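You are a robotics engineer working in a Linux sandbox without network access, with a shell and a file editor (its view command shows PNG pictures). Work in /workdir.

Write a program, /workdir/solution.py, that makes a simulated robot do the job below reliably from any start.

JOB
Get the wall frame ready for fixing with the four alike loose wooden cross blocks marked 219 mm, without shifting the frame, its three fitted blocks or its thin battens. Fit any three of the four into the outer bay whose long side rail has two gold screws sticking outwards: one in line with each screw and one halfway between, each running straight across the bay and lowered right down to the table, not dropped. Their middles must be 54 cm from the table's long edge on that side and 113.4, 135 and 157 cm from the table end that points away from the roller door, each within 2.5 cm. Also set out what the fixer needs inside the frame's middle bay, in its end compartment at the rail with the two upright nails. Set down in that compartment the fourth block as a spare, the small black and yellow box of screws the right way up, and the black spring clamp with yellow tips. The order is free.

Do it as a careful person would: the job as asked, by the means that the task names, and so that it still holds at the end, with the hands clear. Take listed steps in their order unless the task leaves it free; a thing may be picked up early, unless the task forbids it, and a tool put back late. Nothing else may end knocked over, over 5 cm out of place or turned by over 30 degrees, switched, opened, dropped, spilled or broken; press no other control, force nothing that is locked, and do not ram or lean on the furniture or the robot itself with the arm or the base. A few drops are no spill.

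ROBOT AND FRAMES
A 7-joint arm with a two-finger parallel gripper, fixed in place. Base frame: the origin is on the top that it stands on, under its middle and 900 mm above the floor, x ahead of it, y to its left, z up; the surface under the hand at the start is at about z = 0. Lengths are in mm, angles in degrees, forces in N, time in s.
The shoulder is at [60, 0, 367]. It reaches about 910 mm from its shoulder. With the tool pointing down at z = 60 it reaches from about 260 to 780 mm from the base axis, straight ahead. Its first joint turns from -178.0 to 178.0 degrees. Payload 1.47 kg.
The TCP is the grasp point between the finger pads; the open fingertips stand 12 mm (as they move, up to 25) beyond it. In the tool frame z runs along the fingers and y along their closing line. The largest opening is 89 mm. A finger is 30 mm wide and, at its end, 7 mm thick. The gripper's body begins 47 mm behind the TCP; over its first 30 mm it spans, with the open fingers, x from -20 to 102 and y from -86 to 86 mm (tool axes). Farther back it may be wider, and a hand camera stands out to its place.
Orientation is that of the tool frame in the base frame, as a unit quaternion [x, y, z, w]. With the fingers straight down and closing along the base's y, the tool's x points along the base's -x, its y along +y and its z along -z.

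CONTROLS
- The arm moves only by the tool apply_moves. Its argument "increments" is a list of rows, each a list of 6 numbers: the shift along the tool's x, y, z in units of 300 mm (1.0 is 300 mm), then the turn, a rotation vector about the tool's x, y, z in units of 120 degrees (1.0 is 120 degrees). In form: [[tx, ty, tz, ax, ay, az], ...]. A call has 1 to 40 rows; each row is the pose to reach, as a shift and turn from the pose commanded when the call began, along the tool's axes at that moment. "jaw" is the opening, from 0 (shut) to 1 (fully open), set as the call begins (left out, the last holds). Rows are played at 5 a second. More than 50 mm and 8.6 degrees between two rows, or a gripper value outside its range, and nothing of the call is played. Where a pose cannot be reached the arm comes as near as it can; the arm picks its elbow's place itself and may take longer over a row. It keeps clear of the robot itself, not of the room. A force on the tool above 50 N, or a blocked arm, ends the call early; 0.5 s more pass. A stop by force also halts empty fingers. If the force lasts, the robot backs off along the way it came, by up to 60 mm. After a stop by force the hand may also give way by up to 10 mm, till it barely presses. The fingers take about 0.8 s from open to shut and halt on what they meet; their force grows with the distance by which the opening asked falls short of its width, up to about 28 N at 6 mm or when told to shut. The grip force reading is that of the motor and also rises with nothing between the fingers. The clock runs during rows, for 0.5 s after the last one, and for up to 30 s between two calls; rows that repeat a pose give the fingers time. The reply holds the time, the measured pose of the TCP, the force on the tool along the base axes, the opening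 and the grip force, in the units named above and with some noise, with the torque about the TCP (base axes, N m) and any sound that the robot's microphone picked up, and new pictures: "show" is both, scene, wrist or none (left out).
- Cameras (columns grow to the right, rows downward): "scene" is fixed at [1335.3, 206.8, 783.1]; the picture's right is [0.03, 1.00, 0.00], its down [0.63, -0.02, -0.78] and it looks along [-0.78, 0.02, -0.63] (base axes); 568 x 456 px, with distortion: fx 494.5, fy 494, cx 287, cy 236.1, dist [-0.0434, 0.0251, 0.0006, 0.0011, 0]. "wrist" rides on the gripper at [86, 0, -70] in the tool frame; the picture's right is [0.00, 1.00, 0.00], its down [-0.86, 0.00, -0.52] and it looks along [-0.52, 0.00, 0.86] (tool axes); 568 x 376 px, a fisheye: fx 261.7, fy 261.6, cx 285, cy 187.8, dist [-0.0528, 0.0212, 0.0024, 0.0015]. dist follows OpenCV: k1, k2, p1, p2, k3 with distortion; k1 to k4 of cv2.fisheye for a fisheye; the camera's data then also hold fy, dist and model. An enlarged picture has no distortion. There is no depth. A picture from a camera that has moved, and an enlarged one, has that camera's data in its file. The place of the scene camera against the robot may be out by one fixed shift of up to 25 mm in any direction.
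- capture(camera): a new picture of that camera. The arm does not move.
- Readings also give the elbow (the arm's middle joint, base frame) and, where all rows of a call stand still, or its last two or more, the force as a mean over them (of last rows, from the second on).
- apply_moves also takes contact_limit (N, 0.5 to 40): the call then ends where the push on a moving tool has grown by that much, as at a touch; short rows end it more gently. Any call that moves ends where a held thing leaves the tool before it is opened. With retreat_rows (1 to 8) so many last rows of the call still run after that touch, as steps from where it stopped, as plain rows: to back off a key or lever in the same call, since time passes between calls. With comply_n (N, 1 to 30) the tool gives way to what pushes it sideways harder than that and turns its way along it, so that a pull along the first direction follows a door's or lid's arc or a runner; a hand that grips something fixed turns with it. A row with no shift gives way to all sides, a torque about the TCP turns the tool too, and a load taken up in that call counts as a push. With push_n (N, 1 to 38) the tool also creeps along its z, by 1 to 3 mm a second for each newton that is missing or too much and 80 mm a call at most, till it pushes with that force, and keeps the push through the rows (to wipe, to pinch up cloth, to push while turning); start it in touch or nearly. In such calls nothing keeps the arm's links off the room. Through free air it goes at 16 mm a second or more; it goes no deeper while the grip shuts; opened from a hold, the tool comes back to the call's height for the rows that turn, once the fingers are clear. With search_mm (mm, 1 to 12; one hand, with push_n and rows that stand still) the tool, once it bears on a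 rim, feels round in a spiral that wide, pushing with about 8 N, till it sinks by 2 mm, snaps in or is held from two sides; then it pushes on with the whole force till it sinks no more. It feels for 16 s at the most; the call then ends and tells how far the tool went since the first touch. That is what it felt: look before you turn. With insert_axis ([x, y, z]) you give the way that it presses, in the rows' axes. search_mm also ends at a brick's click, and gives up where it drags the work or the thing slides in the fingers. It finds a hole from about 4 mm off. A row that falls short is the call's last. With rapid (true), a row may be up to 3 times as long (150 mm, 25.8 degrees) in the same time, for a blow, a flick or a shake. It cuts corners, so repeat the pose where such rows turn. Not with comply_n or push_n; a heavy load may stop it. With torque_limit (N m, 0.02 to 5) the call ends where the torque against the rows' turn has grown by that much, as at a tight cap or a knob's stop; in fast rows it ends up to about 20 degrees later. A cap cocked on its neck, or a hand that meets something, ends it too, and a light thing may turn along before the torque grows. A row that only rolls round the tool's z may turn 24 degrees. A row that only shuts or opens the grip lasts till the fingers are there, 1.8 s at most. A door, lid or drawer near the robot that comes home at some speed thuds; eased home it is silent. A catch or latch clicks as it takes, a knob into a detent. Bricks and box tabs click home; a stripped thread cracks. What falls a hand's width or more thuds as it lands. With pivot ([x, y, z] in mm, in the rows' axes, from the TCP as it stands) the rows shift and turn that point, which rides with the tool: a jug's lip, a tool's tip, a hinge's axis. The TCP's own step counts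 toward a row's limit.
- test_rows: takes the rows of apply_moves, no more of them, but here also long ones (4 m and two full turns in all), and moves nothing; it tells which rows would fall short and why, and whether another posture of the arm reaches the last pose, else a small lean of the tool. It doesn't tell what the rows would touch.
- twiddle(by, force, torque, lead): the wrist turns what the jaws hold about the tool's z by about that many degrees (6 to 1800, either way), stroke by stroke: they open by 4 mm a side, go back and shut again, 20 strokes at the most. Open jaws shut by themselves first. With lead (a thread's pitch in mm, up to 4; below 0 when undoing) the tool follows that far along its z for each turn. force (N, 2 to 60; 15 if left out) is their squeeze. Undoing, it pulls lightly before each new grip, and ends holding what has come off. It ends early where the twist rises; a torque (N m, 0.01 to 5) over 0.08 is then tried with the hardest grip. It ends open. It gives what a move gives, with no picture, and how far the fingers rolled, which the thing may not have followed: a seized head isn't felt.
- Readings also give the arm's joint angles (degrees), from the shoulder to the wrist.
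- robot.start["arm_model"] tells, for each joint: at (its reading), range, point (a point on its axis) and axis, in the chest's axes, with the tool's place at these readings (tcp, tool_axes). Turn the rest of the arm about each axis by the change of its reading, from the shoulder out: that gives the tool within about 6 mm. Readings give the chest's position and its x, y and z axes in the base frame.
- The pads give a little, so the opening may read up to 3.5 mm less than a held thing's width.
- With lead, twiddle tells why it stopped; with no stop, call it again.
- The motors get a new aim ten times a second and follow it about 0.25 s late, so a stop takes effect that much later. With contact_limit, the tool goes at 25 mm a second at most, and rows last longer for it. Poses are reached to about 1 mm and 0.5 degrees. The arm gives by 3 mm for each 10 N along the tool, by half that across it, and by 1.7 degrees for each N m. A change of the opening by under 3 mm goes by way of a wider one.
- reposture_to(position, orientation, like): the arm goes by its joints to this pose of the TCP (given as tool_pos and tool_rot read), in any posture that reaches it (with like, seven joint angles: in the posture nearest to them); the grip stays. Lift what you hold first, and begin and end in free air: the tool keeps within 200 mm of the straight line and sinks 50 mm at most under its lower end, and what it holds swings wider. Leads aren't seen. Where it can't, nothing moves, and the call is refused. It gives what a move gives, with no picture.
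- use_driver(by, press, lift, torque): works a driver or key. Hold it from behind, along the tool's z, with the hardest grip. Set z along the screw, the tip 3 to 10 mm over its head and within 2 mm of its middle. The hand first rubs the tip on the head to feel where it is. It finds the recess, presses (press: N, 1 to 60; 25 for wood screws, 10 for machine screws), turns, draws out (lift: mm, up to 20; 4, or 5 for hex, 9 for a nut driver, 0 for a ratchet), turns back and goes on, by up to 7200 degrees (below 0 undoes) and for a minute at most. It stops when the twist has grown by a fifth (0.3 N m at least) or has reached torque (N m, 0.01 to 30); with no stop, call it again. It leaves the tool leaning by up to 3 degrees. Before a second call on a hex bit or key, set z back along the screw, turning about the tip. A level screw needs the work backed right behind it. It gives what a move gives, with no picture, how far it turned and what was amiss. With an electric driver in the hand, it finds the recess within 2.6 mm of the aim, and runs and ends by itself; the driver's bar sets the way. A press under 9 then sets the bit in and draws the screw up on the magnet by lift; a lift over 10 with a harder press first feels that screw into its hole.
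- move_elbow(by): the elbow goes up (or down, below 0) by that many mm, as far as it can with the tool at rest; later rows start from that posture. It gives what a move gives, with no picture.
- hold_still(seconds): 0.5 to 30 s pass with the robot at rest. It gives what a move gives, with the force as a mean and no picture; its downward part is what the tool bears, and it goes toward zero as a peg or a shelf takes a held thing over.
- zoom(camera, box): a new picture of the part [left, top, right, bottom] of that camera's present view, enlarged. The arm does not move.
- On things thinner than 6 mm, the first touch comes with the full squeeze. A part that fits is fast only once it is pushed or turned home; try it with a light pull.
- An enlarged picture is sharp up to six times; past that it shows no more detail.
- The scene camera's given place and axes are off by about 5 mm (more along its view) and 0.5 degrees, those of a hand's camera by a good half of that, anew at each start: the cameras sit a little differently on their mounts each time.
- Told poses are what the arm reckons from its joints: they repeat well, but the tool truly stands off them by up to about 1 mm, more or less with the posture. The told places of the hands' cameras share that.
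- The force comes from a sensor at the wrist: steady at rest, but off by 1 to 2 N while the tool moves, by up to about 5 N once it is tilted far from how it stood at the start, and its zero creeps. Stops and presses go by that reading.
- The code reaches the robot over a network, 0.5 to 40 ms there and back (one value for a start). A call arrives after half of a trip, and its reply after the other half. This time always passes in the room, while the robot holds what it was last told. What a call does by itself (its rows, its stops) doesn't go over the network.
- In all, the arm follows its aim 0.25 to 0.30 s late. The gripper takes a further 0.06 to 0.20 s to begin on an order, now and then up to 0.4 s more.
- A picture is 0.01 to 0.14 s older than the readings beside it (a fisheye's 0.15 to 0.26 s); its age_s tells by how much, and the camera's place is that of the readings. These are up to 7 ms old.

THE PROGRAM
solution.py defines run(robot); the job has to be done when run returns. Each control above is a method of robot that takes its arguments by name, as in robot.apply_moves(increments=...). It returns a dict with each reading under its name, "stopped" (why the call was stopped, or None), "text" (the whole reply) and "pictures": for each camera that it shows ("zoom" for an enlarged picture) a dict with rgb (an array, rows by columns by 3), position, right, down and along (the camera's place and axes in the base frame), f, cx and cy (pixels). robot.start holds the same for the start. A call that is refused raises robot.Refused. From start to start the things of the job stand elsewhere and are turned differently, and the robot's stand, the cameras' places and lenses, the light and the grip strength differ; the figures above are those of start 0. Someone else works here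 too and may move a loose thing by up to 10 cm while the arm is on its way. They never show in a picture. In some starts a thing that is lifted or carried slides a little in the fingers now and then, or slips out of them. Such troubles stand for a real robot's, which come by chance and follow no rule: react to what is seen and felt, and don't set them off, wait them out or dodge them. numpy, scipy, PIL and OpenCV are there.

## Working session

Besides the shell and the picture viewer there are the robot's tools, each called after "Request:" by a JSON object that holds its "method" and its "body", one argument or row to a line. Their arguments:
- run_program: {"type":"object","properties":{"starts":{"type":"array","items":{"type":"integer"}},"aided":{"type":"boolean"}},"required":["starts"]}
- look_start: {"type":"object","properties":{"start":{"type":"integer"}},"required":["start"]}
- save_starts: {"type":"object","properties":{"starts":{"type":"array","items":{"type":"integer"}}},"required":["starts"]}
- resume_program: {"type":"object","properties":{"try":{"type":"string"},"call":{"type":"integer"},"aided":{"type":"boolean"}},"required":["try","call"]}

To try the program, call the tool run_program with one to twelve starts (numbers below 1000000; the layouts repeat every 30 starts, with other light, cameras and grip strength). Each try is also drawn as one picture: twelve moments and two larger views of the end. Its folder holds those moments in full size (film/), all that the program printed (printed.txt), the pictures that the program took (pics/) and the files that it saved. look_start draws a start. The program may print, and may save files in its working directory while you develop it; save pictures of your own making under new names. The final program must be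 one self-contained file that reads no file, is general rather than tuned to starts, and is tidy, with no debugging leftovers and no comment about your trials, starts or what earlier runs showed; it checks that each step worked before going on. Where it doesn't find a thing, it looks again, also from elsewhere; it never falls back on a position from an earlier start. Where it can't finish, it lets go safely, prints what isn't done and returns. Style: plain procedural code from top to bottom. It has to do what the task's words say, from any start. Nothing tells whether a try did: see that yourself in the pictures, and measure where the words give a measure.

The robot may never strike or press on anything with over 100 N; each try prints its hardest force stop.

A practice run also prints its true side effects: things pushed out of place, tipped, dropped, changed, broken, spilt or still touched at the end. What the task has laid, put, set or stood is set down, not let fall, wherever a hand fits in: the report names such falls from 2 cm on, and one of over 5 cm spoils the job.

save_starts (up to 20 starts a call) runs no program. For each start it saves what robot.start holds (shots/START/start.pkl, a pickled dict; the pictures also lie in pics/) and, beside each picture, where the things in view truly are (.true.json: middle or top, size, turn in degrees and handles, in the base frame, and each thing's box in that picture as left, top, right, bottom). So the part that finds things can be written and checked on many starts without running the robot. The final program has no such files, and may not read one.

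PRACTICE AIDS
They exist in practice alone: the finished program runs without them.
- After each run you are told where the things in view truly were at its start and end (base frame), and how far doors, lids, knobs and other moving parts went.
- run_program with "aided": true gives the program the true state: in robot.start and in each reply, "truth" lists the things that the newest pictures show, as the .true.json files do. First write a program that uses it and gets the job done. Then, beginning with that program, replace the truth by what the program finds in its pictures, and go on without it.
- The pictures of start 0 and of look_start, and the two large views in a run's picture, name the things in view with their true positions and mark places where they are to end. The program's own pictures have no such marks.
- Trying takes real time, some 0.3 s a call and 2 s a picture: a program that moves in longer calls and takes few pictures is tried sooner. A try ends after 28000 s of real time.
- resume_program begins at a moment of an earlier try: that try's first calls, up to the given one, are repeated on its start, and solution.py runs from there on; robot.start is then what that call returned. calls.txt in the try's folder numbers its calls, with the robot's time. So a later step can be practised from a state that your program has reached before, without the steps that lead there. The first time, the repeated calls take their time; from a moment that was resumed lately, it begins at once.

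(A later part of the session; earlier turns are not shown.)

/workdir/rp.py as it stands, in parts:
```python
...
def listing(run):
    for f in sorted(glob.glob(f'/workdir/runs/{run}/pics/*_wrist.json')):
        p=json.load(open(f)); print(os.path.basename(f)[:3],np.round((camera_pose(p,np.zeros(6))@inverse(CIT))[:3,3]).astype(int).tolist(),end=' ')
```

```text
truly, at the end (base frame, mm): 219 mm wooden cross block middle [426.0, 668.0, 22.0], turned 0.0 degrees; far pencil-marked block position top [426.0, 670.0, 0.0], turned 0.0 degrees; 219 mm wooden cross block middle [427.0, 450.0, 22.0], turned 0.0 degrees; middle pencil-marked block position top [426.0, 450.0, 0.0], turned 0.0 degrees; 219 mm wooden cross block middle [425.0, 234.0, 22.0], turned 0.0 degrees; near pencil-marked block position top [426.0, 230.0, 0.0], turned 0.0 degrees; 219 mm wooden cross block middle [601.0, 340.0, 22.0], turned 90.0 degrees; middle frame bay top [665.0, 360.0, 0.0], turned 0.0 degrees; box of short wood screws middle [681.0, 419.0, 26.0], turned 0.0 degrees; spring clamp middle [713.0, 284.0, 12.0], turned -90.0 degrees; far started screw middle [282.0, 670.0, 26.0], slid to 4.0 (shut 0.0, open 47.0); right case latch middle [135.0, 326.0, 79.0], turned to 0.0 degrees (shut 0.0, open 80.0); 217 mm wooden cross block middle [665.0, 552.0, 22.0], turned 0.0 degrees; tool case lid middle [37.0, 448.0, 111.0], turned to -0.0 degrees (shut 0.0, open 115.0); thin wooden batten middle [426.0, 783.0, 6.0], turned 11.0 degrees; misplaced screw middle [410.0, 185.0, 64.0], turned 90.0 degrees
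truly, parts that move: left proud nail slides from 0 (shut) to 22 (open) mm: 0 at the start, 0 to 0 on the way, -0 at the end; right proud nail slides from 0 (shut) to 22 (open) mm: 0 at the start, 0 to 0 on the way, 0 at the end; far started screw slides from 0 (shut) to 47 (open) mm: 4 at the start, 4 to 4 on the way, 4 at the end; right case latch turns from 0 (shut) to 80 (open) degrees: 0 at the start, 0 to 0 on the way, 0 at the end; tool case lid turns from 0 (shut) to 115 (open) degrees: -0 at the start, -0 to -0 on the way, -0 at the end; left case latch turns from 0 (shut) to 80 (open) degrees: 0 at the start, 0 to 0 on the way, 0 at the end; near started screw slides from 0 (shut) to 47 (open) mm: 4 at the start, 4 to 4 on the way, 4 at the end; clamp pad slides from 0 (shut) to 60 (open) mm: 0 at the start, 0 to 0 on the way, 0 at the end
The job is done.

start 5001: the program ran to its end; ended at 597 s after 377 calls; force stops 0; side effects: none; picture: runs/012_start5001/film.png
truly, at the start (base frame, mm): 219 mm wooden cross block middle [726.0, 71.0, 22.0], turned 0.0 degrees; far pencil-marked block position top [426.0, 670.0, 0.0], turned 0.0 degrees; 219 mm wooden cross block middle [582.0, -99.0, 22.0], turned 0.0 degrees; middle pencil-marked block position top [426.0, 450.0, 0.0], turned 0.0 degrees; 219 mm wooden cross block middle [682.0, -136.0, 22.0], turned 0.0 degrees; near pencil-marked block position top [426.0, 230.0, 0.0], turned 0.0 degrees; 219 mm wooden cross block middle [707.0, -180.0, 22.0], turned 2.0 degrees; middle frame bay top [665.0, 360.0, 0.0], turned 0.0 degrees; box of short wood screws middle [414.0, -252.0, 26.0], turned 100.0 degrees; spring clamp middle [368.0, -67.0, 12.0], turned 66.0 degrees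; right case latch middle [135.0, 326.0, 79.0], turned to 0.0 degrees (shut 0.0, open 80.0); near started screw middle [282.0, 230.0, 26.0], slid to 4.0 (shut 0.0, open 47.0); tool case lid middle [37.0, 448.0, 111.0], turned to -0.0 degrees (shut 0.0, open 115.0); tool case handle middle [20.0, 336.0, 23.0], turned to -0.0 degrees (shut 0.0, open 95.0); wood screw middle [216.0, 23.0, 7.0], turned -56.0 degrees; wood screw middle [254.0, 17.0, 7.0], turned 101.0 degrees
truly, at the end (base frame, mm): 219 mm wooden cross block middle [426.0, 666.0, 22.0], turned 0.0 degrees; far pencil-marked block position top [426.0, 670.0, 0.0], turned 0.0 degrees; 219 mm wooden cross block middle [427.0, 447.0, 22.0], turned 0.0 degrees; middle pencil-marked block position top [426.0, 450.0, 0.0], turned 0.0 degrees; 219 mm wooden cross block middle [427.0, 232.0, 22.0], turned 0.0 degrees; near pencil-marked block position top [426.0, 230.0, 0.0], turned 0.0 degrees; 219 mm wooden cross block middle [601.0, 338.0, 22.0], turned 90.0 degrees; middle frame bay top [665.0, 360.0, 0.0], turned 0.0 degrees; box of short wood screws middle [683.0, 418.0, 26.0], turned 180.0 degrees; spring clamp middle [712.0, 283.0, 12.0], turned -90.0 degrees; far started screw middle [282.0, 670.0, 26.0], slid to 4.0 (shut 0.0, open 47.0); right case latch middle [135.0, 326.0, 79.0], turned to 0.0 degrees (shut 0.0, open 80.0); 217 mm wooden cross block middle [665.0, 552.0, 22.0], turned 0.0 degrees; tool case lid middle [37.0, 448.0, 111.0], turned to -0.0 degrees (shut 0.0, open 115.0); thin wooden batten middle [426.0, 783.0, 6.0], turned 11.0 degrees; misplaced screw middle [410.0, 184.0, 64.0], turned 90.0 degrees
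truly, parts that move: right case latch turns from 0 (shut) to 80 (open) degrees: 0 at the start, 0 to 0 on the way, 0 at the end; near started screw slides from 0 (shut) to 47 (open) mm: 4 at the start, 4 to 4 on the way, 4 at the end; tool case lid turns from 0 (shut) to 115 (open) degrees: -0 at the start, -0 to -0 on the way, -0 at the end; tool case handle turns from 0 (shut) to 95 (open) degrees: -0 at the start, -0 to -0 on the way, -0 at the end; left proud nail slides from 0 (shut) to 22 (open) mm: 0 at the start, 0 to 0 on the way, 0 at the end; right proud nail slides from 0 (shut) to 22 (open) mm: 0 at the start, 0 to 0 on the way, 0 at the end; far started screw slides from 0 (shut) to 47 (open) mm: 4 at the start, 4 to 4 on the way, 4 at the end; left case latch turns from 0 (shut) to 80 (open) degrees: 0 at the start, 0 to 0 on the way, 0 at the end
The job is done.

start 6022: the program ran to its end; ended at 414 s after 249 calls; force stops 0; side effects: none; picture: runs/012_start6022/film.png
truly, at the start (base frame, mm): 219 mm wooden cross block middle [689.0, 106.0, 22.0], turned 0.0 degrees; far pencil-marked block position top [426.0, 670.0, 0.0], turned 0.0 degrees; 219 mm wooden cross block middle [563.0, -101.0, 22.0], turned 0.0 degrees; middle pencil-marked block position top [426.0, 450.0, 0.0], turned 0.0 degrees; 219 mm wooden cross block middle [586.0, -165.0, 22.0], turned 0.0 degrees; near pencil-marked block position top [426.0, 230.0, 0.0], turned 0.0 degrees; 219 mm wooden cross block middle [620.0, -220.0, 22.0], turned 0.0 degrees; middle frame bay top [665.0, 360.0, 0.0], turned 0.0 degrees; box of short wood screws middle [409.0, -277.0, 26.0], turned -55.0 degrees; spring clamp middle [383.0, -92.0, 12.0], turned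 -79.0 degrees; misplaced screw middle [410.0, 185.0, 64.0], turned 90.0 degrees; near started screw middle [282.0, 230.0, 26.0], slid to 4.0 (shut 0.0, open 47.0); right case latch middle [135.0, 326.0, 79.0], turned to 0.0 degrees (shut 0.0, open 80.0)
truly, at the end (base frame, mm): 219 mm wooden cross block middle [426.0, 670.0, 22.0], turned 0.0 degrees; far pencil-marked block position top [426.0, 670.0, 0.0], turned 0.0 degrees; 219 mm wooden cross block middle [425.0, 451.0, 22.0], turned 0.0 degrees; middle pencil-marked block position top [426.0, 450.0, 0.0], turned 0.0 degrees; 219 mm wooden cross block middle [426.0, 236.0, 22.0], turned 0.0 degrees; near pencil-marked block position top [426.0, 230.0, 0.0], turned 0.0 degrees; 219 mm wooden cross block middle [605.0, 337.0, 22.0], turned 90.0 degrees; middle frame bay top [665.0, 360.0, 0.0], turned 0.0 degrees; box of short wood screws middle [680.0, 420.0, 26.0], turned 0.0 degrees; spring clamp middle [715.0, 281.0, 12.0], turned -89.0 degrees; far started screw middle [282.0, 670.0, 26.0], slid to 4.0 (shut 0.0, open 47.0); 217 mm wooden cross block middle [665.0, 552.0, 22.0], turned 0.0 degrees; tool case lid middle [37.0, 448.0, 111.0], turned to -0.0 degrees (shut 0.0, open 115.0); thin wooden batten middle [426.0, 783.0, 6.0], turned 11.0 degrees; near started screw middle [282.0, 230.0, 26.0], slid to 4.0 (shut 0.0, open 47.0); misplaced screw middle [410.0, 184.0, 64.0], turned 90.0 degrees
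truly, parts that move: near started screw slides from 0 (shut) to 47 (open) mm: 4 at the start, 4 to 4 on the way, 4 at the end; right case latch turns from 0 (shut) to 80 (open) degrees: 0 at the start, 0 to 0 on the way, 0 at the end; left proud nail slides from 0 (shut) to 22 (open) mm: 0 at the start, 0 to 0 on the way, 0 at the end; right proud nail slides from 0 (shut) to 22 (open) mm: 0 at the start, 0 to 0 on the way, -0 at the end; tool case lid turns from 0 (shut) to 115 (open) degrees: -0 at the start, -0 to -0 on the way, -0 at the end; left case latch turns from 0 (shut) to 80 (open) degrees: 0 at the start, 0 to 0 on the way, 0 at the end; far started screw slides from 0 (shut) to 47 (open) mm: 4 at the start, 4 to 4 on the way, 4 at the end; clamp screw turns from 0 (shut) to 5400 (open) degrees: 0 at the start, 0 to 0 on the way, 0 at the end
The job is done.

start 7013: the program ran to its end; ended at 405 s after 248 calls; force stops 0; side effects: none; picture: runs/012_start7013/film.png
truly, at the start (base frame, mm): 219 mm wooden cross block middle [702.0, 67.0, 22.0], turned 0.0 degrees; far pencil-marked block position top [426.0, 670.0, 0.0], turned 0.0 degrees; 219 mm wooden cross block middle [543.0, -64.0, 22.0], turned 0.0 degrees; middle pencil-marked block position top [426.0, 450.0, 0.0], turned 0.0 degrees; 219 mm wooden cross block middle [715.0, -111.0, 22.0], turned 0.0 degrees; near pencil-marked block position top [426.0, 230.0, 0.0], turned 0.0 degrees; 219 mm wooden cross block middle [739.0, -215.0, 22.0], turned 152.0 degrees; middle frame bay top [665.0, 360.0, 0.0], turned 0.0 degrees; box of short wood screws middle [432.0, -279.0, 26.0], turned -107.0 degrees; spring clamp middle [379.0, -42.0, 12.0], turned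 -105.0 degrees; misplaced screw middle [410.0, 185.0, 64.0], turned 90.0 degrees; near started screw middle [282.0, 230.0, 26.0], slid to 4.0 (shut 0.0, open 47.0); wood screw middle [254.0, 17.0, 7.0], turned 101.0 degrees; wood screw middle [254.0, -32.0, 7.0], turned -70.0 degrees; wood screw middle [216.0, 23.0, 7.0], turned -56.0 degrees; wood screw middle [218.0, -11.0, 7.0], turned 135.0 degrees
truly, at the end (base frame, mm): 219 mm wooden cross block middle [427.0, 668.0, 22.0], turned 0.0 degrees; far pencil-marked block position top [426.0, 670.0, 0.0], turned 0.0 degrees; 219 mm wooden cross block middle [426.0, 448.0, 22.0], turned 0.0 degrees; middle pencil-marked block position top [426.0, 450.0, 0.0], turned 0.0 degrees; 219 mm wooden cross block middle [427.0, 234.0, 22.0], turned 0.0 degrees; near pencil-marked block position top [426.0, 230.0, 0.0], turned 0.0 degrees; 219 mm wooden cross block middle [599.0, 342.0, 22.0], turned -90.0 degrees; middle frame bay top [665.0, 360.0, 0.0], turned 0.0 degrees; box of short wood screws middle [681.0, 420.0, 26.0], turned 0.0 degrees; spring clamp middle [713.0, 280.0, 12.0], turned -90.0 degrees; far started screw middle [282.0, 670.0, 26.0], slid to 4.0 (shut 0.0, open 47.0); right case latch middle [135.0, 326.0, 79.0], turned to 0.0 degrees (shut 0.0, open 80.0); 217 mm wooden cross block middle [665.0, 552.0, 22.0], turned 0.0 degrees; tool case lid middle [37.0, 448.0, 111.0], turned to -0.0 degrees (shut 0.0, open 115.0); thin wooden batten middle [426.0, 783.0, 6.0], turned 11.0 degrees; near started screw middle [282.0, 230.0, 26.0], slid to 4.0 (shut 0.0, open 47.0)
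truly, parts that move: near started screw slides from 0 (shut) to 47 (open) mm: 4 at the start, 4 to 4 on the way, 4 at the end; left proud nail slides from 0 (shut) to 22 (open) mm: 0 at the start, 0 to 0 on the way, 0 at the end; right proud nail slides from 0 (shut) to 22 (open) mm: 0 at the start, 0 to 0 on the way, 0 at the end; right case latch turns from 0 (shut) to 80 (open) degrees: 0 at the start, 0 to 0 on the way, 0 at the end; tool case lid turns from 0 (shut) to 115 (open) degrees: -0 at the start, -0 to -0 on the way, -0 at the end; far started screw slides from 0 (shut) to 47 (open) mm: 4 at the start, 4 to 4 on the way, 4 at the end; left case latch turns from 0 (shut) to 80 (open) degrees: 0 at the start, 0 to 0 on the way, 0 at the end; clamp pad slides from 0 (shut) to 60 (open) mm: 0 at the start, 0 to 0 on the way, 0 at the end
The job is done.

start 8004: the program ran to its end; ended at 415 s after 259 calls; force stops 0; side effects: none; picture: runs/012_start8004/film.png
truly, at the start (base frame, mm): 219 mm wooden cross block middle [737.0, 18.0, 22.0], turned 0.0 degrees; far pencil-marked block position top [426.0, 620.0, 0.0], turned 0.0 degrees; 219 mm wooden cross block middle [604.0, -109.0, 22.0], turned 0.0 degrees; middle pencil-marked block position top [426.0, 400.0, 0.0], turned 0.0 degrees; 219 mm wooden cross block middle [469.0, -170.0, 22.0], turned 0.0 degrees; near pencil-marked block position top [426.0, 180.0, 0.0], turned 0.0 degrees; 219 mm wooden cross block middle [646.0, -252.0, 22.0], turned -78.0 degrees; middle frame bay top [665.0, 310.0, 0.0], turned 0.0 degrees; box of short wood screws middle [420.0, -310.0, 26.0], turned 0.0 degrees; spring clamp middle [396.0, -70.0, 12.0], turned -122.0 degrees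; misplaced screw middle [410.0, 135.0, 64.0], turned 90.0 degrees; wood screw middle [254.0, -33.0, 7.0], turned 101.0 degrees; near started screw middle [282.0, 180.0, 26.0], slid to 4.0 (shut 0.0, open 47.0); wood screw middle [254.0, -82.0, 7.0], turned -70.0 degrees; wood screw middle [216.0, -27.0, 7.0], turned -56.0 degrees; wood screw middle [218.0, -61.0, 7.0], turned 135.0 degrees
truly, at the end (base frame, mm): 219 mm wooden cross block middle [427.0, 619.0, 22.0], turned 0.0 degrees; far pencil-marked block position top [426.0, 620.0, 0.0], turned 0.0 degrees; 219 mm wooden cross block middle [426.0, 399.0, 22.0], turned 0.0 degrees; middle pencil-marked block position top [426.0, 400.0, 0.0], turned 0.0 degrees; 219 mm wooden cross block middle [426.0, 183.0, 22.0], turned 0.0 degrees; near pencil-marked block position top [426.0, 180.0, 0.0], turned 0.0 degrees; 219 mm wooden cross block middle [601.0, 289.0, 22.0], turned 90.0 degrees; middle frame bay top [665.0, 310.0, 0.0], turned 0.0 degrees; box of short wood screws middle [682.0, 370.0, 26.0], turned 0.0 degrees; spring clamp middle [714.0, 233.0, 12.0], turned -90.0 degrees; thin wooden batten middle [426.0, 733.0, 6.0], turned 11.0 degrees; thin wooden batten middle [425.0, 757.0, 6.0], turned 12.0 degrees; 217 mm wooden cross block middle [665.0, 502.0, 22.0], turned 0.0 degrees; right case latch middle [135.0, 276.0, 79.0], turned to 0.0 degrees (shut 0.0, open 80.0); tool case lid middle [37.0, 398.0, 111.0], turned to -0.0 degrees (shut 0.0, open 115.0); thin wooden batten middle [665.0, 591.0, 6.0], turned -10.0 degrees
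truly, parts that move: near started screw slides from 0 (shut) to 47 (open) mm: 4 at the start, 4 to 4 on the way, 4 at the end; left proud nail slides from 0 (shut) to 22 (open) mm: 0 at the start, 0 to 0 on the way, 0 at the end; right proud nail slides from 0 (shut) to 22 (open) mm: 0 at the start, 0 to 0 on the way, 0 at the end; right case latch turns from 0 (shut) to 80 (open) degrees: 0 at the start, 0 to 0 on the way, 0 at the end; tool case lid turns from 0 (shut) to 115 (open) degrees: -0 at the start, -0 to -0 on the way, -0 at the end; tool case handle turns from 0 (shut) to 95 (open) degrees: -0 at the start, -0 to -0 on the way, -0 at the end; left case latch turns from 0 (shut) to 80 (open) degrees: 0 at the start, 0 to 0 on the way, 0 at the end; far started screw slides from 0 (shut) to 47 (open) mm: 4 at the start, 4 to 4 on the way, 4 at the end
The job is done.

start 9025: the program ran to its end; ended at 426 s after 252 calls; force stops 0; side effects: none; picture: runs/012_start9025/film.png
truly, at the start (base frame, mm): 219 mm wooden cross block middle [584.0, 135.0, 22.0], turned 0.0 degrees; far pencil-marked block position top [426.0, 720.0, 0.0], turned 0.0 degrees; 219 mm wooden cross block middle [565.0, 14.0, 22.0], turned 0.0 degrees; middle pencil-marked block position top [426.0, 500.0, 0.0], turned 0.0 degrees; 219 mm wooden cross block middle [651.0, -91.0, 22.0], turned 0.0 degrees; near pencil-marked block position top [426.0, 280.0, 0.0], turned 0.0 degrees; 219 mm wooden cross block middle [673.0, -160.0, 22.0], turned 178.0 degrees; middle frame bay top [665.0, 410.0, 0.0], turned 0.0 degrees; box of short wood screws middle [396.0, -191.0, 26.0], turned 80.0 degrees; spring clamp middle [369.0, 37.0, 12.0], turned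 -101.0 degrees; right case latch middle [135.0, 376.0, 79.0], turned to 0.0 degrees (shut 0.0, open 80.0); tool case lid middle [37.0, 498.0, 111.0], turned to -0.0 degrees (shut 0.0, open 115.0); near started screw middle [282.0, 280.0, 26.0], slid to 4.0 (shut 0.0, open 47.0); tool case handle middle [20.0, 386.0, 23.0], turned to -0.0 degrees (shut 0.0, open 95.0); left case latch middle [-93.0, 412.0, 79.0], turned to 0.0 degrees (shut 0.0, open 80.0); tool case middle [36.0, 490.0, 36.0], turned -9.0 degrees
truly, at the end (base frame, mm): 219 mm wooden cross block middle [427.0, 718.0, 22.0], turned 0.0 degrees; far pencil-marked block position top [426.0, 720.0, 0.0], turned 0.0 degrees; 219 mm wooden cross block middle [427.0, 499.0, 22.0], turned 0.0 degrees; middle pencil-marked block position top [426.0, 500.0, 0.0], turned 0.0 degrees; 219 mm wooden cross block middle [427.0, 284.0, 22.0], turned -180.0 degrees; near pencil-marked block position top [426.0, 280.0, 0.0], turned 0.0 degrees; 219 mm wooden cross block middle [602.0, 369.0, 22.0], turned 90.0 degrees; middle frame bay top [665.0, 410.0, 0.0], turned 0.0 degrees; box of short wood screws middle [682.0, 469.0, 26.0], turned -165.0 degrees; spring clamp middle [714.0, 330.0, 12.0], turned -89.0 degrees; far started screw middle [282.0, 720.0, 26.0], slid to 4.0 (shut 0.0, open 47.0); right case latch middle [135.0, 376.0, 79.0], turned to 0.0 degrees (shut 0.0, open 80.0); misplaced screw middle [410.0, 234.0, 64.0], turned 90.0 degrees; near started screw middle [282.0, 280.0, 26.0], slid to 4.0 (shut 0.0, open 47.0); tool case lid middle [37.0, 498.0, 111.0], turned to -0.0 degrees (shut 0.0, open 115.0); 217 mm wooden cross block middle [665.0, 602.0, 22.0], turned 0.0 degrees
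truly, parts that move: right case latch turns from 0 (shut) to 80 (open) degrees: 0 at the start, 0 to 0 on the way, 0 at the end; tool case lid turns from 0 (shut) to 115 (open) degrees: -0 at the start, -0 to -0 on the way, -0 at the end; near started screw slides from 0 (shut) to 47 (open) mm: 4 at the start, 4 to 4 on the way, 4 at the end; tool case handle turns from 0 (shut) to 95 (open) degrees: -0 at the start, -0 to -0 on the way, -0 at the end; left case latch turns from 0 (shut) to 80 (open) degrees: 0 at the start, 0 to 0 on the way, 0 at the end; left proud nail slides from 0 (shut) to 22 (open) mm: 0 at the start, 0 to 0 on the way, 0 at the end; right proud nail slides from 0 (shut) to 22 (open) mm: 0 at the start, 0 to 0 on the way, 0 at the end; far started screw slides from 0 (shut) to 47 (open) mm: 4 at the start, 4 to 4 on the way, 4 at the end
The job is done.

start 10016: the program ran to its end; ended at 399 s after 243 calls; force stops 0; side effects: none; picture: runs/012_start10016/film.png
truly, at the start (base frame, mm): 219 mm wooden cross block middle [724.0, 60.0, 22.0], turned 0.0 degrees; far pencil-marked block position top [426.0, 620.0, 0.0], turned 0.0 degrees; 219 mm wooden cross block middle [621.0, -64.0, 22.0], turned 0.0 degrees; middle pencil-marked block position top [426.0, 400.0, 0.0], turned 0.0 degrees; 219 mm wooden cross block middle [665.0, -157.0, 22.0], turned 0.0 degrees; near pencil-marked block position top [426.0, 180.0, 0.0], turned 0.0 degrees; 219 mm wooden cross block middle [609.0, -264.0, 22.0], turned 171.0 degrees; middle frame bay top [665.0, 310.0, 0.0], turned 0.0 degrees; box of short wood screws middle [404.0, -297.0, 26.0], turned 49.0 degrees; spring clamp middle [389.0, -113.0, 12.0],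 turned 53.0 degrees; right case latch middle [135.0, 276.0, 79.0], turned to 0.0 degrees (shut 0.0, open 80.0); near started screw middle [282.0, 180.0, 26.0], slid to 4.0 (shut 0.0, open 47.0); misplaced screw middle [410.0, 135.0, 64.0], turned 90.0 degrees; tool case lid middle [37.0, 398.0, 111.0], turned to -0.0 degrees (shut 0.0, open 115.0); tool case handle middle [20.0, 286.0, 23.0], turned to -0.0 degrees (shut 0.0, open 95.0); tool case middle [36.0, 390.0, 36.0], turned -9.0 degrees
truly, at the end (base frame, mm): 219 mm wooden cross block middle [426.0, 619.0, 22.0], turned 0.0 degrees; far pencil-marked block position top [426.0, 620.0, 0.0], turned 0.0 degrees; 219 mm wooden cross block middle [427.0, 399.0, 22.0], turned 180.0 degrees; middle pencil-marked block position top [426.0, 400.0, 0.0], turned 0.0 degrees; 219 mm wooden cross block middle [426.0, 183.0, 22.0], turned 0.0 degrees; near pencil-marked block position top [426.0, 180.0, 0.0], turned 0.0 degrees; 219 mm wooden cross block middle [599.0, 289.0, 22.0], turned 90.0 degrees; middle frame bay top [665.0, 310.0, 0.0], turned 0.0 degrees; box of short wood screws middle [680.0, 369.0, 26.0], turned -1.0 degrees; spring clamp middle [669.0, 229.0, 12.0], turned 91.0 degrees; far started screw middle [282.0, 620.0, 26.0], slid to 4.0 (shut 0.0, open 47.0); thin wooden batten middle [426.0, 733.0, 6.0], turned 11.0 degrees; thin wooden batten middle [425.0, 757.0, 6.0], turned 12.0 degrees; 217 mm wooden cross block middle [665.0, 502.0, 22.0], turned 0.0 degrees; right case latch middle [135.0, 276.0, 79.0], turned to 0.0 degrees (shut 0.0, open 80.0); tool case lid middle [37.0, 398.0, 111.0], turned to -0.0 degrees (shut 0.0, open 115.0)
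truly, parts that move: right case latch turns from 0 (shut) to 80 (open) degrees: 0 at the start, 0 to 0 on the way, 0 at the end; near started screw slides from 0 (shut) to 47 (open) mm: 4 at the start, 4 to 4 on the way, 4 at the end; tool case lid turns from 0 (shut) to 115 (open) degrees: -0 at the start, -0 to -0 on the way, -0 at the end; tool case handle turns from 0 (shut) to 95 (open) degrees: -0 at the start, -0 to -0 on the way, -0 at the end; left proud nail slides from 0 (shut) to 22 (open) mm: 0 at the start, 0 to 0 on the way, -0 at the end; right proud nail slides from 0 (shut) to 22 (open) mm: 0 at the start, 0 to 0 on the way, 0 at the end; far started screw slides from 0 (shut) to 47 (open) mm: 4 at the start, 4 to 4 on the way, 4 at the end; left case latch turns from 0 (shut) to 80 (open) degrees: 0 at the start, 0 to 0 on the way, 0 at the end
The job is done.

start 11007: the program ran to its end; ended at 410 s after 249 calls; force stops 0; side effects: none; picture: runs/012_start11007/film.png
truly, at the start (base frame, mm): 219 mm wooden cross block middle [630.0, 161.0, 22.0], turned 0.0 degrees; far pencil-marked block position top [426.0, 720.0, 0.0], turned 0.0 degrees; 219 mm wooden cross block middle [591.0, -52.0, 22.0], turned 0.0 degrees; middle pencil-marked block position top [426.0, 500.0, 0.0], turned 0.0 degrees; 219 mm wooden cross block middle [668.0, -118.0, 22.0], turned 0.0 degrees; near pencil-marked block position top [426.0, 280.0, 0.0], turned 0.0 degrees; 219 mm wooden cross block middle [639.0, -183.0, 22.0], turned -7.0 degrees; middle frame bay top [665.0, 410.0, 0.0], turned 0.0 degrees; box of short wood screws middle [420.0, -210.0, 26.0], turned 0.0 degrees; spring clamp middle [377.0, -91.0, 12.0],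 turned 170.0 degrees; wood screw middle [254.0, 18.0, 7.0], turned -70.0 degrees; wood screw middle [254.0, 67.0, 7.0], turned 101.0 degrees; wood screw middle [218.0, 18.0, 7.0], turned -56.0 degrees; wood screw middle [218.0, 39.0, 7.0], turned 135.0 degrees; wood screw middle [204.0, 9.0, 7.0], turned 114.0 degrees; screw tray middle [215.0, 40.0, 11.0], turned 0.0 degrees
truly, at the end (base frame, mm): 219 mm wooden cross block middle [427.0, 717.0, 22.0], turned 0.0 degrees; far pencil-marked block position top [426.0, 720.0, 0.0], turned 0.0 degrees; 219 mm wooden cross block middle [427.0, 498.0, 22.0], turned 0.0 degrees; middle pencil-marked block position top [426.0, 500.0, 0.0], turned 0.0 degrees; 219 mm wooden cross block middle [426.0, 283.0, 22.0], turned 0.0 degrees; near pencil-marked block position top [426.0, 280.0, 0.0], turned 0.0 degrees; 219 mm wooden cross block middle [602.0, 366.0, 22.0], turned 90.0 degrees; middle frame bay top [665.0, 410.0, 0.0], turned 0.0 degrees; box of short wood screws middle [680.0, 468.0, 26.0], turned 15.0 degrees; spring clamp middle [713.0, 331.0, 12.0], turned -90.0 degrees; far started screw middle [282.0, 720.0, 26.0], slid to 4.0 (shut 0.0, open 47.0); right case latch middle [135.0, 376.0, 79.0], turned to 0.0 degrees (shut 0.0, open 80.0); misplaced screw middle [410.0, 234.0, 64.0], turned 90.0 degrees; near started screw middle [282.0, 280.0, 26.0], slid to 4.0 (shut 0.0, open 47.0); tool case lid middle [37.0, 498.0, 111.0], turned to -0.0 degrees (shut 0.0, open 115.0); 217 mm wooden cross block middle [665.0, 602.0, 22.0], turned 0.0 degrees
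truly, parts that move: left proud nail slides from 0 (shut) to 22 (open) mm: 0 at the start, 0 to 0 on the way, -0 at the end; right proud nail slides from 0 (shut) to 22 (open) mm: 0 at the start, 0 to 0 on the way, 0 at the end; right case latch turns from 0 (shut) to 80 (open) degrees: 0 at the start, 0 to 0 on the way, 0 at the end; tool case lid turns from 0 (shut) to 115 (open) degrees: -0 at the start, -0 to -0 on the way, -0 at the end; far started screw slides from 0 (shut) to 47 (open) mm: 4 at the start, 4 to 4 on the way, 4 at the end; tool case handle turns from 0 (shut) to 95 (open) degrees: -0 at the start, -0 to -0 on the way, -0 at the end; left case latch turns from 0 (shut) to 80 (open) degrees: 0 at the start, 0 to 0 on the way, 0 at the end; near started screw slides from 0 (shut) to 47 (open) mm: 4 at the start, 4 to 4 on the way, 4 at the end
The job is done.

start 12028: the program ran to its end; ended at 421 s after 250 calls; force stops 0; side effects: none; picture: runs/012_start12028/film.png
truly, at the start (base frame, mm): 219 mm wooden cross block middle [616.0, 152.0, 22.0], turned 0.0 degrees; far pencil-marked block position top [426.0, 720.0, 0.0], turned 0.0 degrees; 219 mm wooden cross block middle [576.0, -28.0, 22.0], turned 0.0 degrees; middle pencil-marked block position top [426.0, 500.0, 0.0], turned 0.0 degrees; 219 mm wooden cross block middle [581.0, -82.0, 22.0], turned 0.0 degrees; near pencil-marked block position top [426.0, 280.0, 0.0], turned 0.0 degrees; 219 mm wooden cross block middle [620.0, -170.0, 22.0], turned 0.0 degrees; middle frame bay top [665.0, 410.0, 0.0], turned 0.0 degrees; box of short wood screws middle [433.0, -198.0, 26.0], turned 16.0 degrees; spring clamp middle [375.0, 1.0, 12.0], turned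 -122.0 degrees; sanding block middle [215.0, -270.0, 15.0], turned 85.0 degrees; wood screw middle [254.0, 18.0, 7.0], turned -70.0 degrees; glue bottle cap middle [220.0, -470.0, 164.0], turned -80.0 degrees; wood screw middle [218.0, 18.0, 7.0], turned -56.0 degrees; wood screw middle [204.0, 9.0, 7.0], turned 114.0 degrees; wood screw middle [254.0, 67.0, 7.0], turned 101.0 degrees
truly, at the end (base frame, mm): 219 mm wooden cross block middle [426.0, 716.0, 22.0], turned 0.0 degrees; far pencil-marked block position top [426.0, 720.0, 0.0], turned 0.0 degrees; 219 mm wooden cross block middle [426.0, 497.0, 22.0], turned 0.0 degrees; middle pencil-marked block position top [426.0, 500.0, 0.0], turned 0.0 degrees; 219 mm wooden cross block middle [426.0, 282.0, 22.0], turned 0.0 degrees; near pencil-marked block position top [426.0, 280.0, 0.0], turned 0.0 degrees; 219 mm wooden cross block middle [602.0, 367.0, 22.0], turned 90.0 degrees; middle frame bay top [665.0, 410.0, 0.0], turned 0.0 degrees; box of short wood screws middle [682.0, 468.0, 26.0], turned 14.0 degrees; spring clamp middle [713.0, 330.0, 12.0], turned -90.0 degrees; far started screw middle [282.0, 720.0, 26.0], slid to 4.0 (shut 0.0, open 47.0); right case latch middle [135.0, 376.0, 79.0], turned to 0.0 degrees (shut 0.0, open 80.0); misplaced screw middle [410.0, 234.0, 64.0], turned 90.0 degrees; near started screw middle [282.0, 280.0, 26.0], slid to 4.0 (shut 0.0, open 47.0); tool case lid middle [37.0, 498.0, 111.0], turned to -0.0 degrees (shut 0.0, open 115.0); 217 mm wooden cross block middle [665.0, 602.0, 22.0], turned 0.0 degrees
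truly, parts that move: left proud nail slides from 0 (shut) to 22 (open) mm: 0 at the start, 0 to 0 on the way, 0 at the end; right proud nail slides from 0 (shut) to 22 (open) mm: 0 at the start, 0 to 0 on the way, 0 at the end; right case latch turns from 0 (shut) to 80 (open) degrees: 0 at the start, 0 to 0 on the way, 0 at the end; far started screw slides from 0 (shut) to 47 (open) mm: 4 at the start, 4 to 4 on the way, 4 at the end; tool case lid turns from 0 (shut) to 115 (open) degrees: -0 at the start, -0 to -0 on the way, -0 at the end; left case latch turns from 0 (shut) to 80 (open) degrees: 0 at the start, 0 to 0 on the way, 0 at the end; near started screw slides from 0 (shut) to 47 (open) mm: 4 at the start, 4 to 4 on the way, 4 at the end; clamp screw turns from 0 (shut) to 5400 (open) degrees: 0 at the start, 0 to 0 on the way, 0 at the end
The job is done.
```

```bash
cd /workdir && cat > an_sh.py <<'EOF'
import sys,re,glob
import numpy as np
for d in sorted(glob.glob('runs/%s_*'%sys.argv[1])):
    rows=[l.rstrip() for l in open(d+'/debug.txt')]
    print('==',d, 'steps', sum(l.startswith('STEP') for l in rows))
    for l in [l for l in rows if 'found' in l][6:]: print(l)
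    for l in rows:
        if 'again' in l and l.endswith('None'): print(l)
        if 'thud' in l or 'left the' in l: print(l[:250])
    sh=[l for l in rows if 'shot' in l]
    for i in range(0,len(sh),3):
        g=sh[i:i+3]
        v=[re.findall(r'in tool \[(.*?)\] tilt (\S+)',x) for x in g]
        if any(not x for x in v): print('MISSING',g); continue
        v=[min(x,key=lambda m:abs(float(m[0].split()[1]))) for x in v]
        p=np.array([[float(t) for t in x[0].split()] for x in v]); t=[float(x[1]) for x in v]
        if np.ptp(p,axis=0).max()>1.9 or t[-1]>2: print(g)
EOF
python3 an_sh.py 012; grep -nE "STEP|found|None" runs/012_start5001/debug.txt | cut -c1-200
```

```text
== runs/012_start10016 steps 10
== runs/012_start1037 steps 10
== runs/012_start11007 steps 11
== runs/012_start12028 steps 11
== runs/012_start2028 steps 10
== runs/012_start3019 steps 11
== runs/012_start4010 steps 11
== runs/012_start5001 steps 16
  again block(425.5 441.1 22.0|33.1) q1.00 -> None
  again block(425.8 441.1 22.0|33.1) q1.00 -> None
  again block(706.2 -181.5 22.0|2.3) q1.00 -> None
  again block(705.8 -181.4 22.0|2.4) q1.00 -> None
  again block(706.2 -181.5 22.0|2.3) q1.00 -> None
== runs/012_start6022 steps 11
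== runs/012_start7013 steps 11
== runs/012_start8004 steps 10
  again box(420.0 -310.5 26.0|0.6) q0.81 -> None
== runs/012_start9025 steps 11
7:  found box(414.3 -252.3 26.0|100.5) q0.90
8:  found clamp(387.0 -75.0 12.0|66.0) q0.81
9:  found block(681.9 -136.9 22.0|-0.1) q1.00
10:  found block(582.3 -100.0 22.0|-0.1) q1.00
11:  found block(725.9 70.0 22.0|0.0) q1.00
12:  found block(707.1 -180.8 22.0|2.4) q1.00
18:STEP bring block(725.9 70.0 22.0|0.0) q1.00 cpu 14 (0, 30, 26, 0) 35  -> (426.3 631.8 22.0|33.0)
36:STEP square_up block(426.2 631.9 22.0|33.2) q1.00 cpu 15 (0, 30, 26, 0) 35  -> (426.2 611.9 22.0|-0.0)
73:STEP push_home block(426.2 610.6 22.0|0.2) q1.00 cpu 15
82:STEP bring block(582.3 -100.0 22.0|-0.1) q1.00 cpu 17 (-45, 30, 0, 0) 35  -> (426.1 441.8 22.0|33.0)
101:STEP square_up block(426.3 441.6 22.0|33.1) q1.00 cpu 17 (0, 30, 0, 0) 35  -> (426.1 446.8 22.0|-0.0)
105:  again block(425.5 441.1 22.0|33.1) q1.00 -> None
120:STEP square_up block(426.3 441.8 22.0|33.2) q1.00 cpu 20 (0, 30, 0, 0) 35  -> (426.1 446.8 22.0|-0.0)
124:  again block(425.8 441.1 22.0|33.1) q1.00 -> None
139:STEP square_up block(426.2 441.9 22.0|33.2) q1.00 cpu 23 (0, 30, 0, 0) 35  -> (426.1 446.8 22.0|-0.0)
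168:STEP bring block(682.1 -137.1 22.0|0.0) q1.00 cpu 25 (0, 30, 0, 0) 29  -> (425.9 255.8 22.0|33.0)
187:STEP square_up block(427.0 255.3 22.0|32.8) q1.00 cpu 26 (0, 30, 0, 0) 35  -> (426.0 282.8 22.0|-0.0)
216:STEP push_home block(426.0 281.3 22.0|0.1) q1.00 cpu 27
225:STEP bring box(414.0 -252.5 26.0|100.4) q0.90 cpu 28 (0, 38, 26, 180) 88  -> (680.6 417.6 26.0|180.0)
243:STEP bring clamp(387.0 -74.0 12.0|65.0) q0.79 cpu 29 (18, 21, 0, 180) 77  -> (690.5 277.6 12.0|-90.0)
261:STEP bring block(707.1 -181.5 22.0|2.3) q1.00 cpu 32 (0, 30, 0, 0) 35  -> (600.5 337.7 22.0|90.0)
265:  again block(706.2 -181.5 22.0|2.3) q1.00 -> None
280:STEP bring block(707.0 -181.1 22.0|2.4) q1.00 cpu 35 (0, 30, 0, 0) 35  -> (600.5 337.7 22.0|90.0)
284:  again block(705.8 -181.4 22.0|2.4) q1.00 -> None
299:STEP bring block(707.1 -181.0 22.0|2.4) q1.00 cpu 37 (0, 30, 0, 0) 35  -> (600.5 337.7 22.0|90.0)
303:  again block(706.2 -181.5 22.0|2.3) q1.00 -> None
318:STEP bring block(707.1 -181.1 22.0|2.4) q1.00 cpu 40 (0, 30, 0, 0) 35  -> (600.5 337.7 22.0|90.0)
```

```bash
cd /workdir && sed -n 101,108p runs/012_start5001/debug.txt | cut -c1-200; sed -n 261,267p runs/012_start5001/debug.txt | cut -c1-200;  grep -nE -B4 -A16 "None" runs/012_start8004/debug.txt | cut -c1-160 | head -40; cat rp.py; ls runs/012_start5001/pics | head -60 | tr '\n' ' '
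```

```text
STEP square_up block(426.3 441.6 22.0|33.1) q1.00 cpu 17 (0, 30, 0, 0) 35  -> (426.1 446.8 22.0|-0.0)
  travel t174.1 (426.6 441.3 199.6|33.2) err [ 0.3 -0.3  0.5] 0.14 F[-0.1 -0.6 -0.3] T[ 0.11 -0.02  0.  ] w88.9 f0  
  again block(426.3 441.6 22.0|33.1) q1.00 -> block(425.5 441.1 22.0|33.1) q1.00
  move t177.3 (425.1 441.1 100.3|33.2) err [-0.4 -0.  -0.8] 0.22 F[ 0.2 -0.4 -0.1] T[0.07 0.04 0.  ] w34.6 f0  
  again block(425.5 441.1 22.0|33.1) q1.00 -> None
  move t180.4 (425.4 441.6 160.4|33.2) err [0.3 0.5 0.5] 0.00 F[ 0.  -0.5 -0.2] T[ 0.08  0.02 -0.01] w34.6 f0  
  jaw 88.8 t182.0 (425.4 441.6 160.3|33.2)  F[ 0.  -0.5 -0.3] T[ 0.08  0.   -0.01] w88.5 f0  
  travel t184.9 (557.3 -178.4 300.1|-24.8) err [ 1.1  1.2 -0.1] 0.23 F[-0.4 -0.5 -0.2] T[ 0.06 -0.05  0.01] w88.5 f0  
STEP bring block(707.1 -181.5 22.0|2.3) q1.00 cpu 32 (0, 30, 0, 0) 35  -> (600.5 337.7 22.0|90.0)
  travel t443.5 (707.2 -179.9 199.2|2.4) err [0.1 1.6 0.1] 0.16 F[-0.4 -0.1  0.7] T[ 0.01 -0.03 -0.01] w88.9 f0  
  again block(707.1 -181.5 22.0|2.3) q1.00 -> block(706.2 -181.5 22.0|2.3) q1.00
  move t447.6 (705.9 -183.5 100.5|2.4) err [-0.3 -2.  -0.6] 0.20 F[-0.5  0.   0.6] T[ 0.   -0.04  0.  ] w34.6 f0  
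  again block(706.2 -181.5 22.0|2.3) q1.00 -> None
  move t450.2 (706.0 -183.1 160.4|2.4) err [0.1 0.4 0.5] 0.00 F[-0.4 -0.3  0.5] T[ 0.05 -0.03  0.  ] w34.6 f0  
  jaw 88.8 t451.8 (706.0 -183.1 160.2|2.4)  F[-0.5 -0.2  0.5] T[ 0.03 -0.04  0.  ] w88.9 f0  
16- [ -0.     0.     1.     0.  ]
17- [  0.     0.     0.     1.  ]] [ 0.84  2.43 -0.32 -0.07 -0.08  0.06]
18-STEP bring block(468.6 -170.1 22.0|-0.1) q1.00 cpu 12 (0, 30, 10, 0) 35  -> (426.4 597.7 22.0|32.9)
19-  travel t41.7 (466.3 -170.0 199.2|-0.3) err [-0.6  0.1 -0. ] 0.31 F[0.5 0.2 0.5] T[-0.02  0.08  0.  ] w88.8 f0  
20:  again box(420.0 -310.5 26.0|0.6) q0.81 -> None
21-  again clamp(375.0 -60.0 12.0|-122.0) q0.79 -> clamp(377.0 -61.0 12.0|-127.0) q0.67
22-  again block(468.6 -170.1 22.0|-0.1) q1.00 -> block(468.6 -170.6 22.0|-0.1) q1.00
23-  move t45.6 (467.3 -171.1 101.7|-0.1) err [ 0.5 -0.5  0.5] 0.26 F[ 0.3  0.1 -0.1] T[-0.01  0.04  0.  ] w35.1 f0  
24-  again block(468.6 -170.6 22.0|-0.1) q1.00 -> block(468.0 -170.5 22.0|-0.1) q1.00
25-  move t49.7 (466.8 -171.0 38.5|0.0) err [ 0.5 -0.5 -0.7] 0.35 F[0.5 0.  0.4] T[0.   0.09 0.  ] w35.1 f0  
26-  jaw 0.0 t51.2 (466.8 -171.0 38.5|0.0)  F[ 0.6 -0.1  0.2] T[-0.02  0.08 -0.02] w18.9 f28  
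27-  shot 219 in tool [-0.5 -0.1 16.7] tilt 0 z [0.0, 44.0]
28-  move t54.8 (466.7 -171.6 175.0|0.0) err [ 0.2 -0.5  0.4] 0.11 F[ 0.7 -0.2 -0.5] T[0.04 0.11 0.  ] w18.9 f28  
29-  shot 219 in tool [-0.6 -0.6 16.2] tilt 0 z [136.0, 181.0]
30-  travel t57.7 (426.5 595.4 174.6|32.8) err [ 1.6 -1.3  0.4] 0.25 F[ 0.2  0.  -0.7] T[-0.01  0.03  0.  ] w18.9 f28  
31-  shot 219 in tool [-0.8 -0.6 16.7] tilt 0 z [136.0, 180.0]
32-  move t65.8 (423.3 597.8 46.0|33.1) err [-1.6  1.1 -0.2] 0.21 F[ 0.1  0.  -0.8] T[0.   0.02 0.  ] w18.9 f28  
33-  move t68.7 (424.8 598.2 38.4|33.1) err [-0.1  1.5  4.2] 0.25 F[-0.5 -0.3  0.5] T[ 0.08 -0.12  0.02] w18.9 f28 stopped in row 12: the force on the tool chan
34-  jaw 30.0 t69.8 (423.8 597.4 38.6|33.1)  F[0.3 0.  0. ] T[-0.01  0.05  0.01] w30.0 f0  
35-  move t72.5 (424.1 597.6 198.5|33.1) err [ 0.3  0.2 -0.1] 0.11 F[ 0.4 -0.2  0.2] T[0.02 0.06 0.01] w30.0 f0  
36-  jaw 88.8 t74.1 (424.1 597.6 198.3|33.1)  F[ 0.2 -0.1  0.2] T[0.01 0.04 0.01] w88.8 f0  
import json,glob,os
exec(open('/workdir/solution.py').read())
def DEBUG(*a): pass
np.set_printoptions(precision=2,suppress=True,linewidth=200)
_ax=np.array([[0,1,0],[-0.8557,0,-0.5175],[-0.5175,0,0.8557]]).T
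CIT=np.eye(4); CIT[:3,:3]=Rotation.from_matrix(_ax).as_matrix(); CIT[:3,3]=(86,0,-70)
def pic(run,n):
    f=glob.glob(f'/workdir/runs/{run}/pics/{n:03d}_*.png')[0]
    p=json.load(open(f[:-4]+'.json')); p['rgb']=cv2.imread(f)[...,::-1].copy(); return p
def view(run,n,opening=88.8,err=np.zeros(6)):
    p=pic(run,n); tool=camera_pose(p,np.zeros(6))@inverse(CIT)
    return make_view(p,tool,opening,np.array(err))
def listing(run):
    for f in sorted(glob.glob(f'/workdir/runs/{run}/pics/*_wrist.json')):
        p=json.load(open(f)); print(os.path.basename(f)[:3],np.round((camera_pose(p,np.zeros(6))@inverse(CIT))[:3,3]).astype(int).tolist(),end=' ')
000_scene.json 000_scene.png 000_wrist.json 000_wrist.png 003_wrist.json 003_wrist.png 007_wrist.json 007_wrist.png 011_wrist.json 011_wrist.png 014_wrist.json 014_wrist.png 018_wrist.json 018_wrist.png 021_wrist.json 021_wrist.png 025_zoom.json 025_zoom.png 026_zoom.json 026_zoom.png 027_zoom.json 027_zoom.png 031_wrist.json 031_wrist.png 033_wrist.json 033_wrist.png 038_wrist.json 038_wrist.png 040_wrist.json 040_wrist.png 044_wrist.json 044_wrist.png 052_wrist.json 052_wrist.png 055_wrist.json 055_wrist.png 058_wrist.json 058_wrist.png 086_wrist.json 086_wrist.png 097_wrist.json 097_wrist.png 100_wrist.json 100_wrist.png 103_wrist.json 103_wrist.png 107_wrist.json 107_wrist.png 110_wrist.json 110_wrist.png 113_wrist.json 113_wrist.png 120_wrist.json 120_wrist.png 124_wrist.json 124_wrist.png 126_wrist.json 126_wrist.png 132_wrist.json 132_wrist.png 
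```

```bash
cd /workdir && cat > t_x.py <<'EOF'
exec(open('rp.py').read())
listing('012_start5001')
EOF
python3 t_x.py; sed -n 13,17p runs/012_start5001/debug.txt
```

```text
000 [312, 300, 332] 003 [557, -180, 300] 007 [445, -147, 296] 011 [578, 74, 300] 014 [457, 159, 310] 018 [515, 413, 300] 021 [384, 517, 310] 031 [721, 69, 201] 033 [720, 69, 100] 038 [720, 68, 40] 040 [720, 69, 175] 044 [424, 628, 176] 052 [422, 630, 200] 055 [423, 629, 200] 058 [423, 629, 101] 086 [421, 611, 199] 097 [426, 626, 185] 100 [538, -101, 200] 103 [537, -101, 101] 107 [537, -102, 40] 110 [536, -101, 174] 113 [389, 417, 174] 120 [388, 417, 200] 124 [427, 441, 200] 126 [425, 441, 101] 132 [557, -179, 300] 135 [444, -147, 297] 139 [579, 73, 300] 142 [458, 159, 310] 145 [515, 413, 301] 149 [383, 517, 310] 152 [427, 441, 199] 154 [426, 441, 101] 160 [557, -179, 300] 163 [445, -148, 296] 167 [579, 73, 300] 170 [458, 158, 310] 173 [515, 413, 300] 177 [383, 517, 310] 180 [426, 442, 199] 182 [425, 440, 101] 202 [426, 447, 199] 205 [682, -138, 199] 208 [681, -138, 101] 212 [682, -138, 39] 214 [683, -138, 174] 217 [427, 255, 174] 224 [426, 256, 199] 227 [428, 255, 199] 229 [426, 255, 102] 249 [426, 283, 198] 259 [426, 266, 179] 262 [414, -253, 195] 264 [413, -250, 98] 269 [414, -251, 35] 271 [413, -251, 171] 274 [680, 416, 171] 281 [680, 417, 194] 284 [394, -58, 185] 286 [396, -57, 87] 290 [396, -56, 26] 292 [395, -56, 161] 296 [690, 259, 160] 302 [691, 259, 185] 305 [707, -181, 199] 308 [706, -184, 100] 313 [556, -180, 301] 316 [444, -148, 296] 319 [578, 73, 300] 322 [458, 159, 310] 325 [515, 413, 301] 329 [383, 517, 310] 332 [707, -182, 199] 334 [707, -182, 101] 339 [556, -180, 301] 342 [444, -147, 296] 345 [578, 74, 301] 349 [458, 159, 311] 352 [515, 413, 300] 355 [383, 517, 310] 358 [708, -182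, 199] 360 [706, -182, 101] 365 [557, -180, 300] 368 [444, -147, 296] 372 [578, 73, 300] 375 [458, 158, 310] 378 [515, 413, 300] 381 [383, 517, 311] 384 [707, -181, 198] 386 [707, -183, 102] 390 [708, -182, 39] 393 [708, -181, 174] 396 [601, 338, 174] 402 [600, 337, 199] 405 [556, -180, 301] 408 [445, -147, 296] 411 [578, 73, 301] 415 [458, 159, 310] 418 [515, 413, 300] 421 [383, 517, 310]   travel t36.1 (226.0 397.9 290.1|0.1) err [ 0.4 -0.1 -0. ] 0.17 F[ 0.  -0.2  0.1] T[ 0.04  0.01 -0.01] w88.9 f0  
slots [ 53. 269. 489.] [[  1.     0.     0.   315.38]
 [ -0.     1.    -0.   177.94]
 [ -0.     0.     1.     0.  ]
 [  0.     0.     0.     1.  ]] [ 2.35  3.81 -0.82  0.04  0.15  0.18]
```

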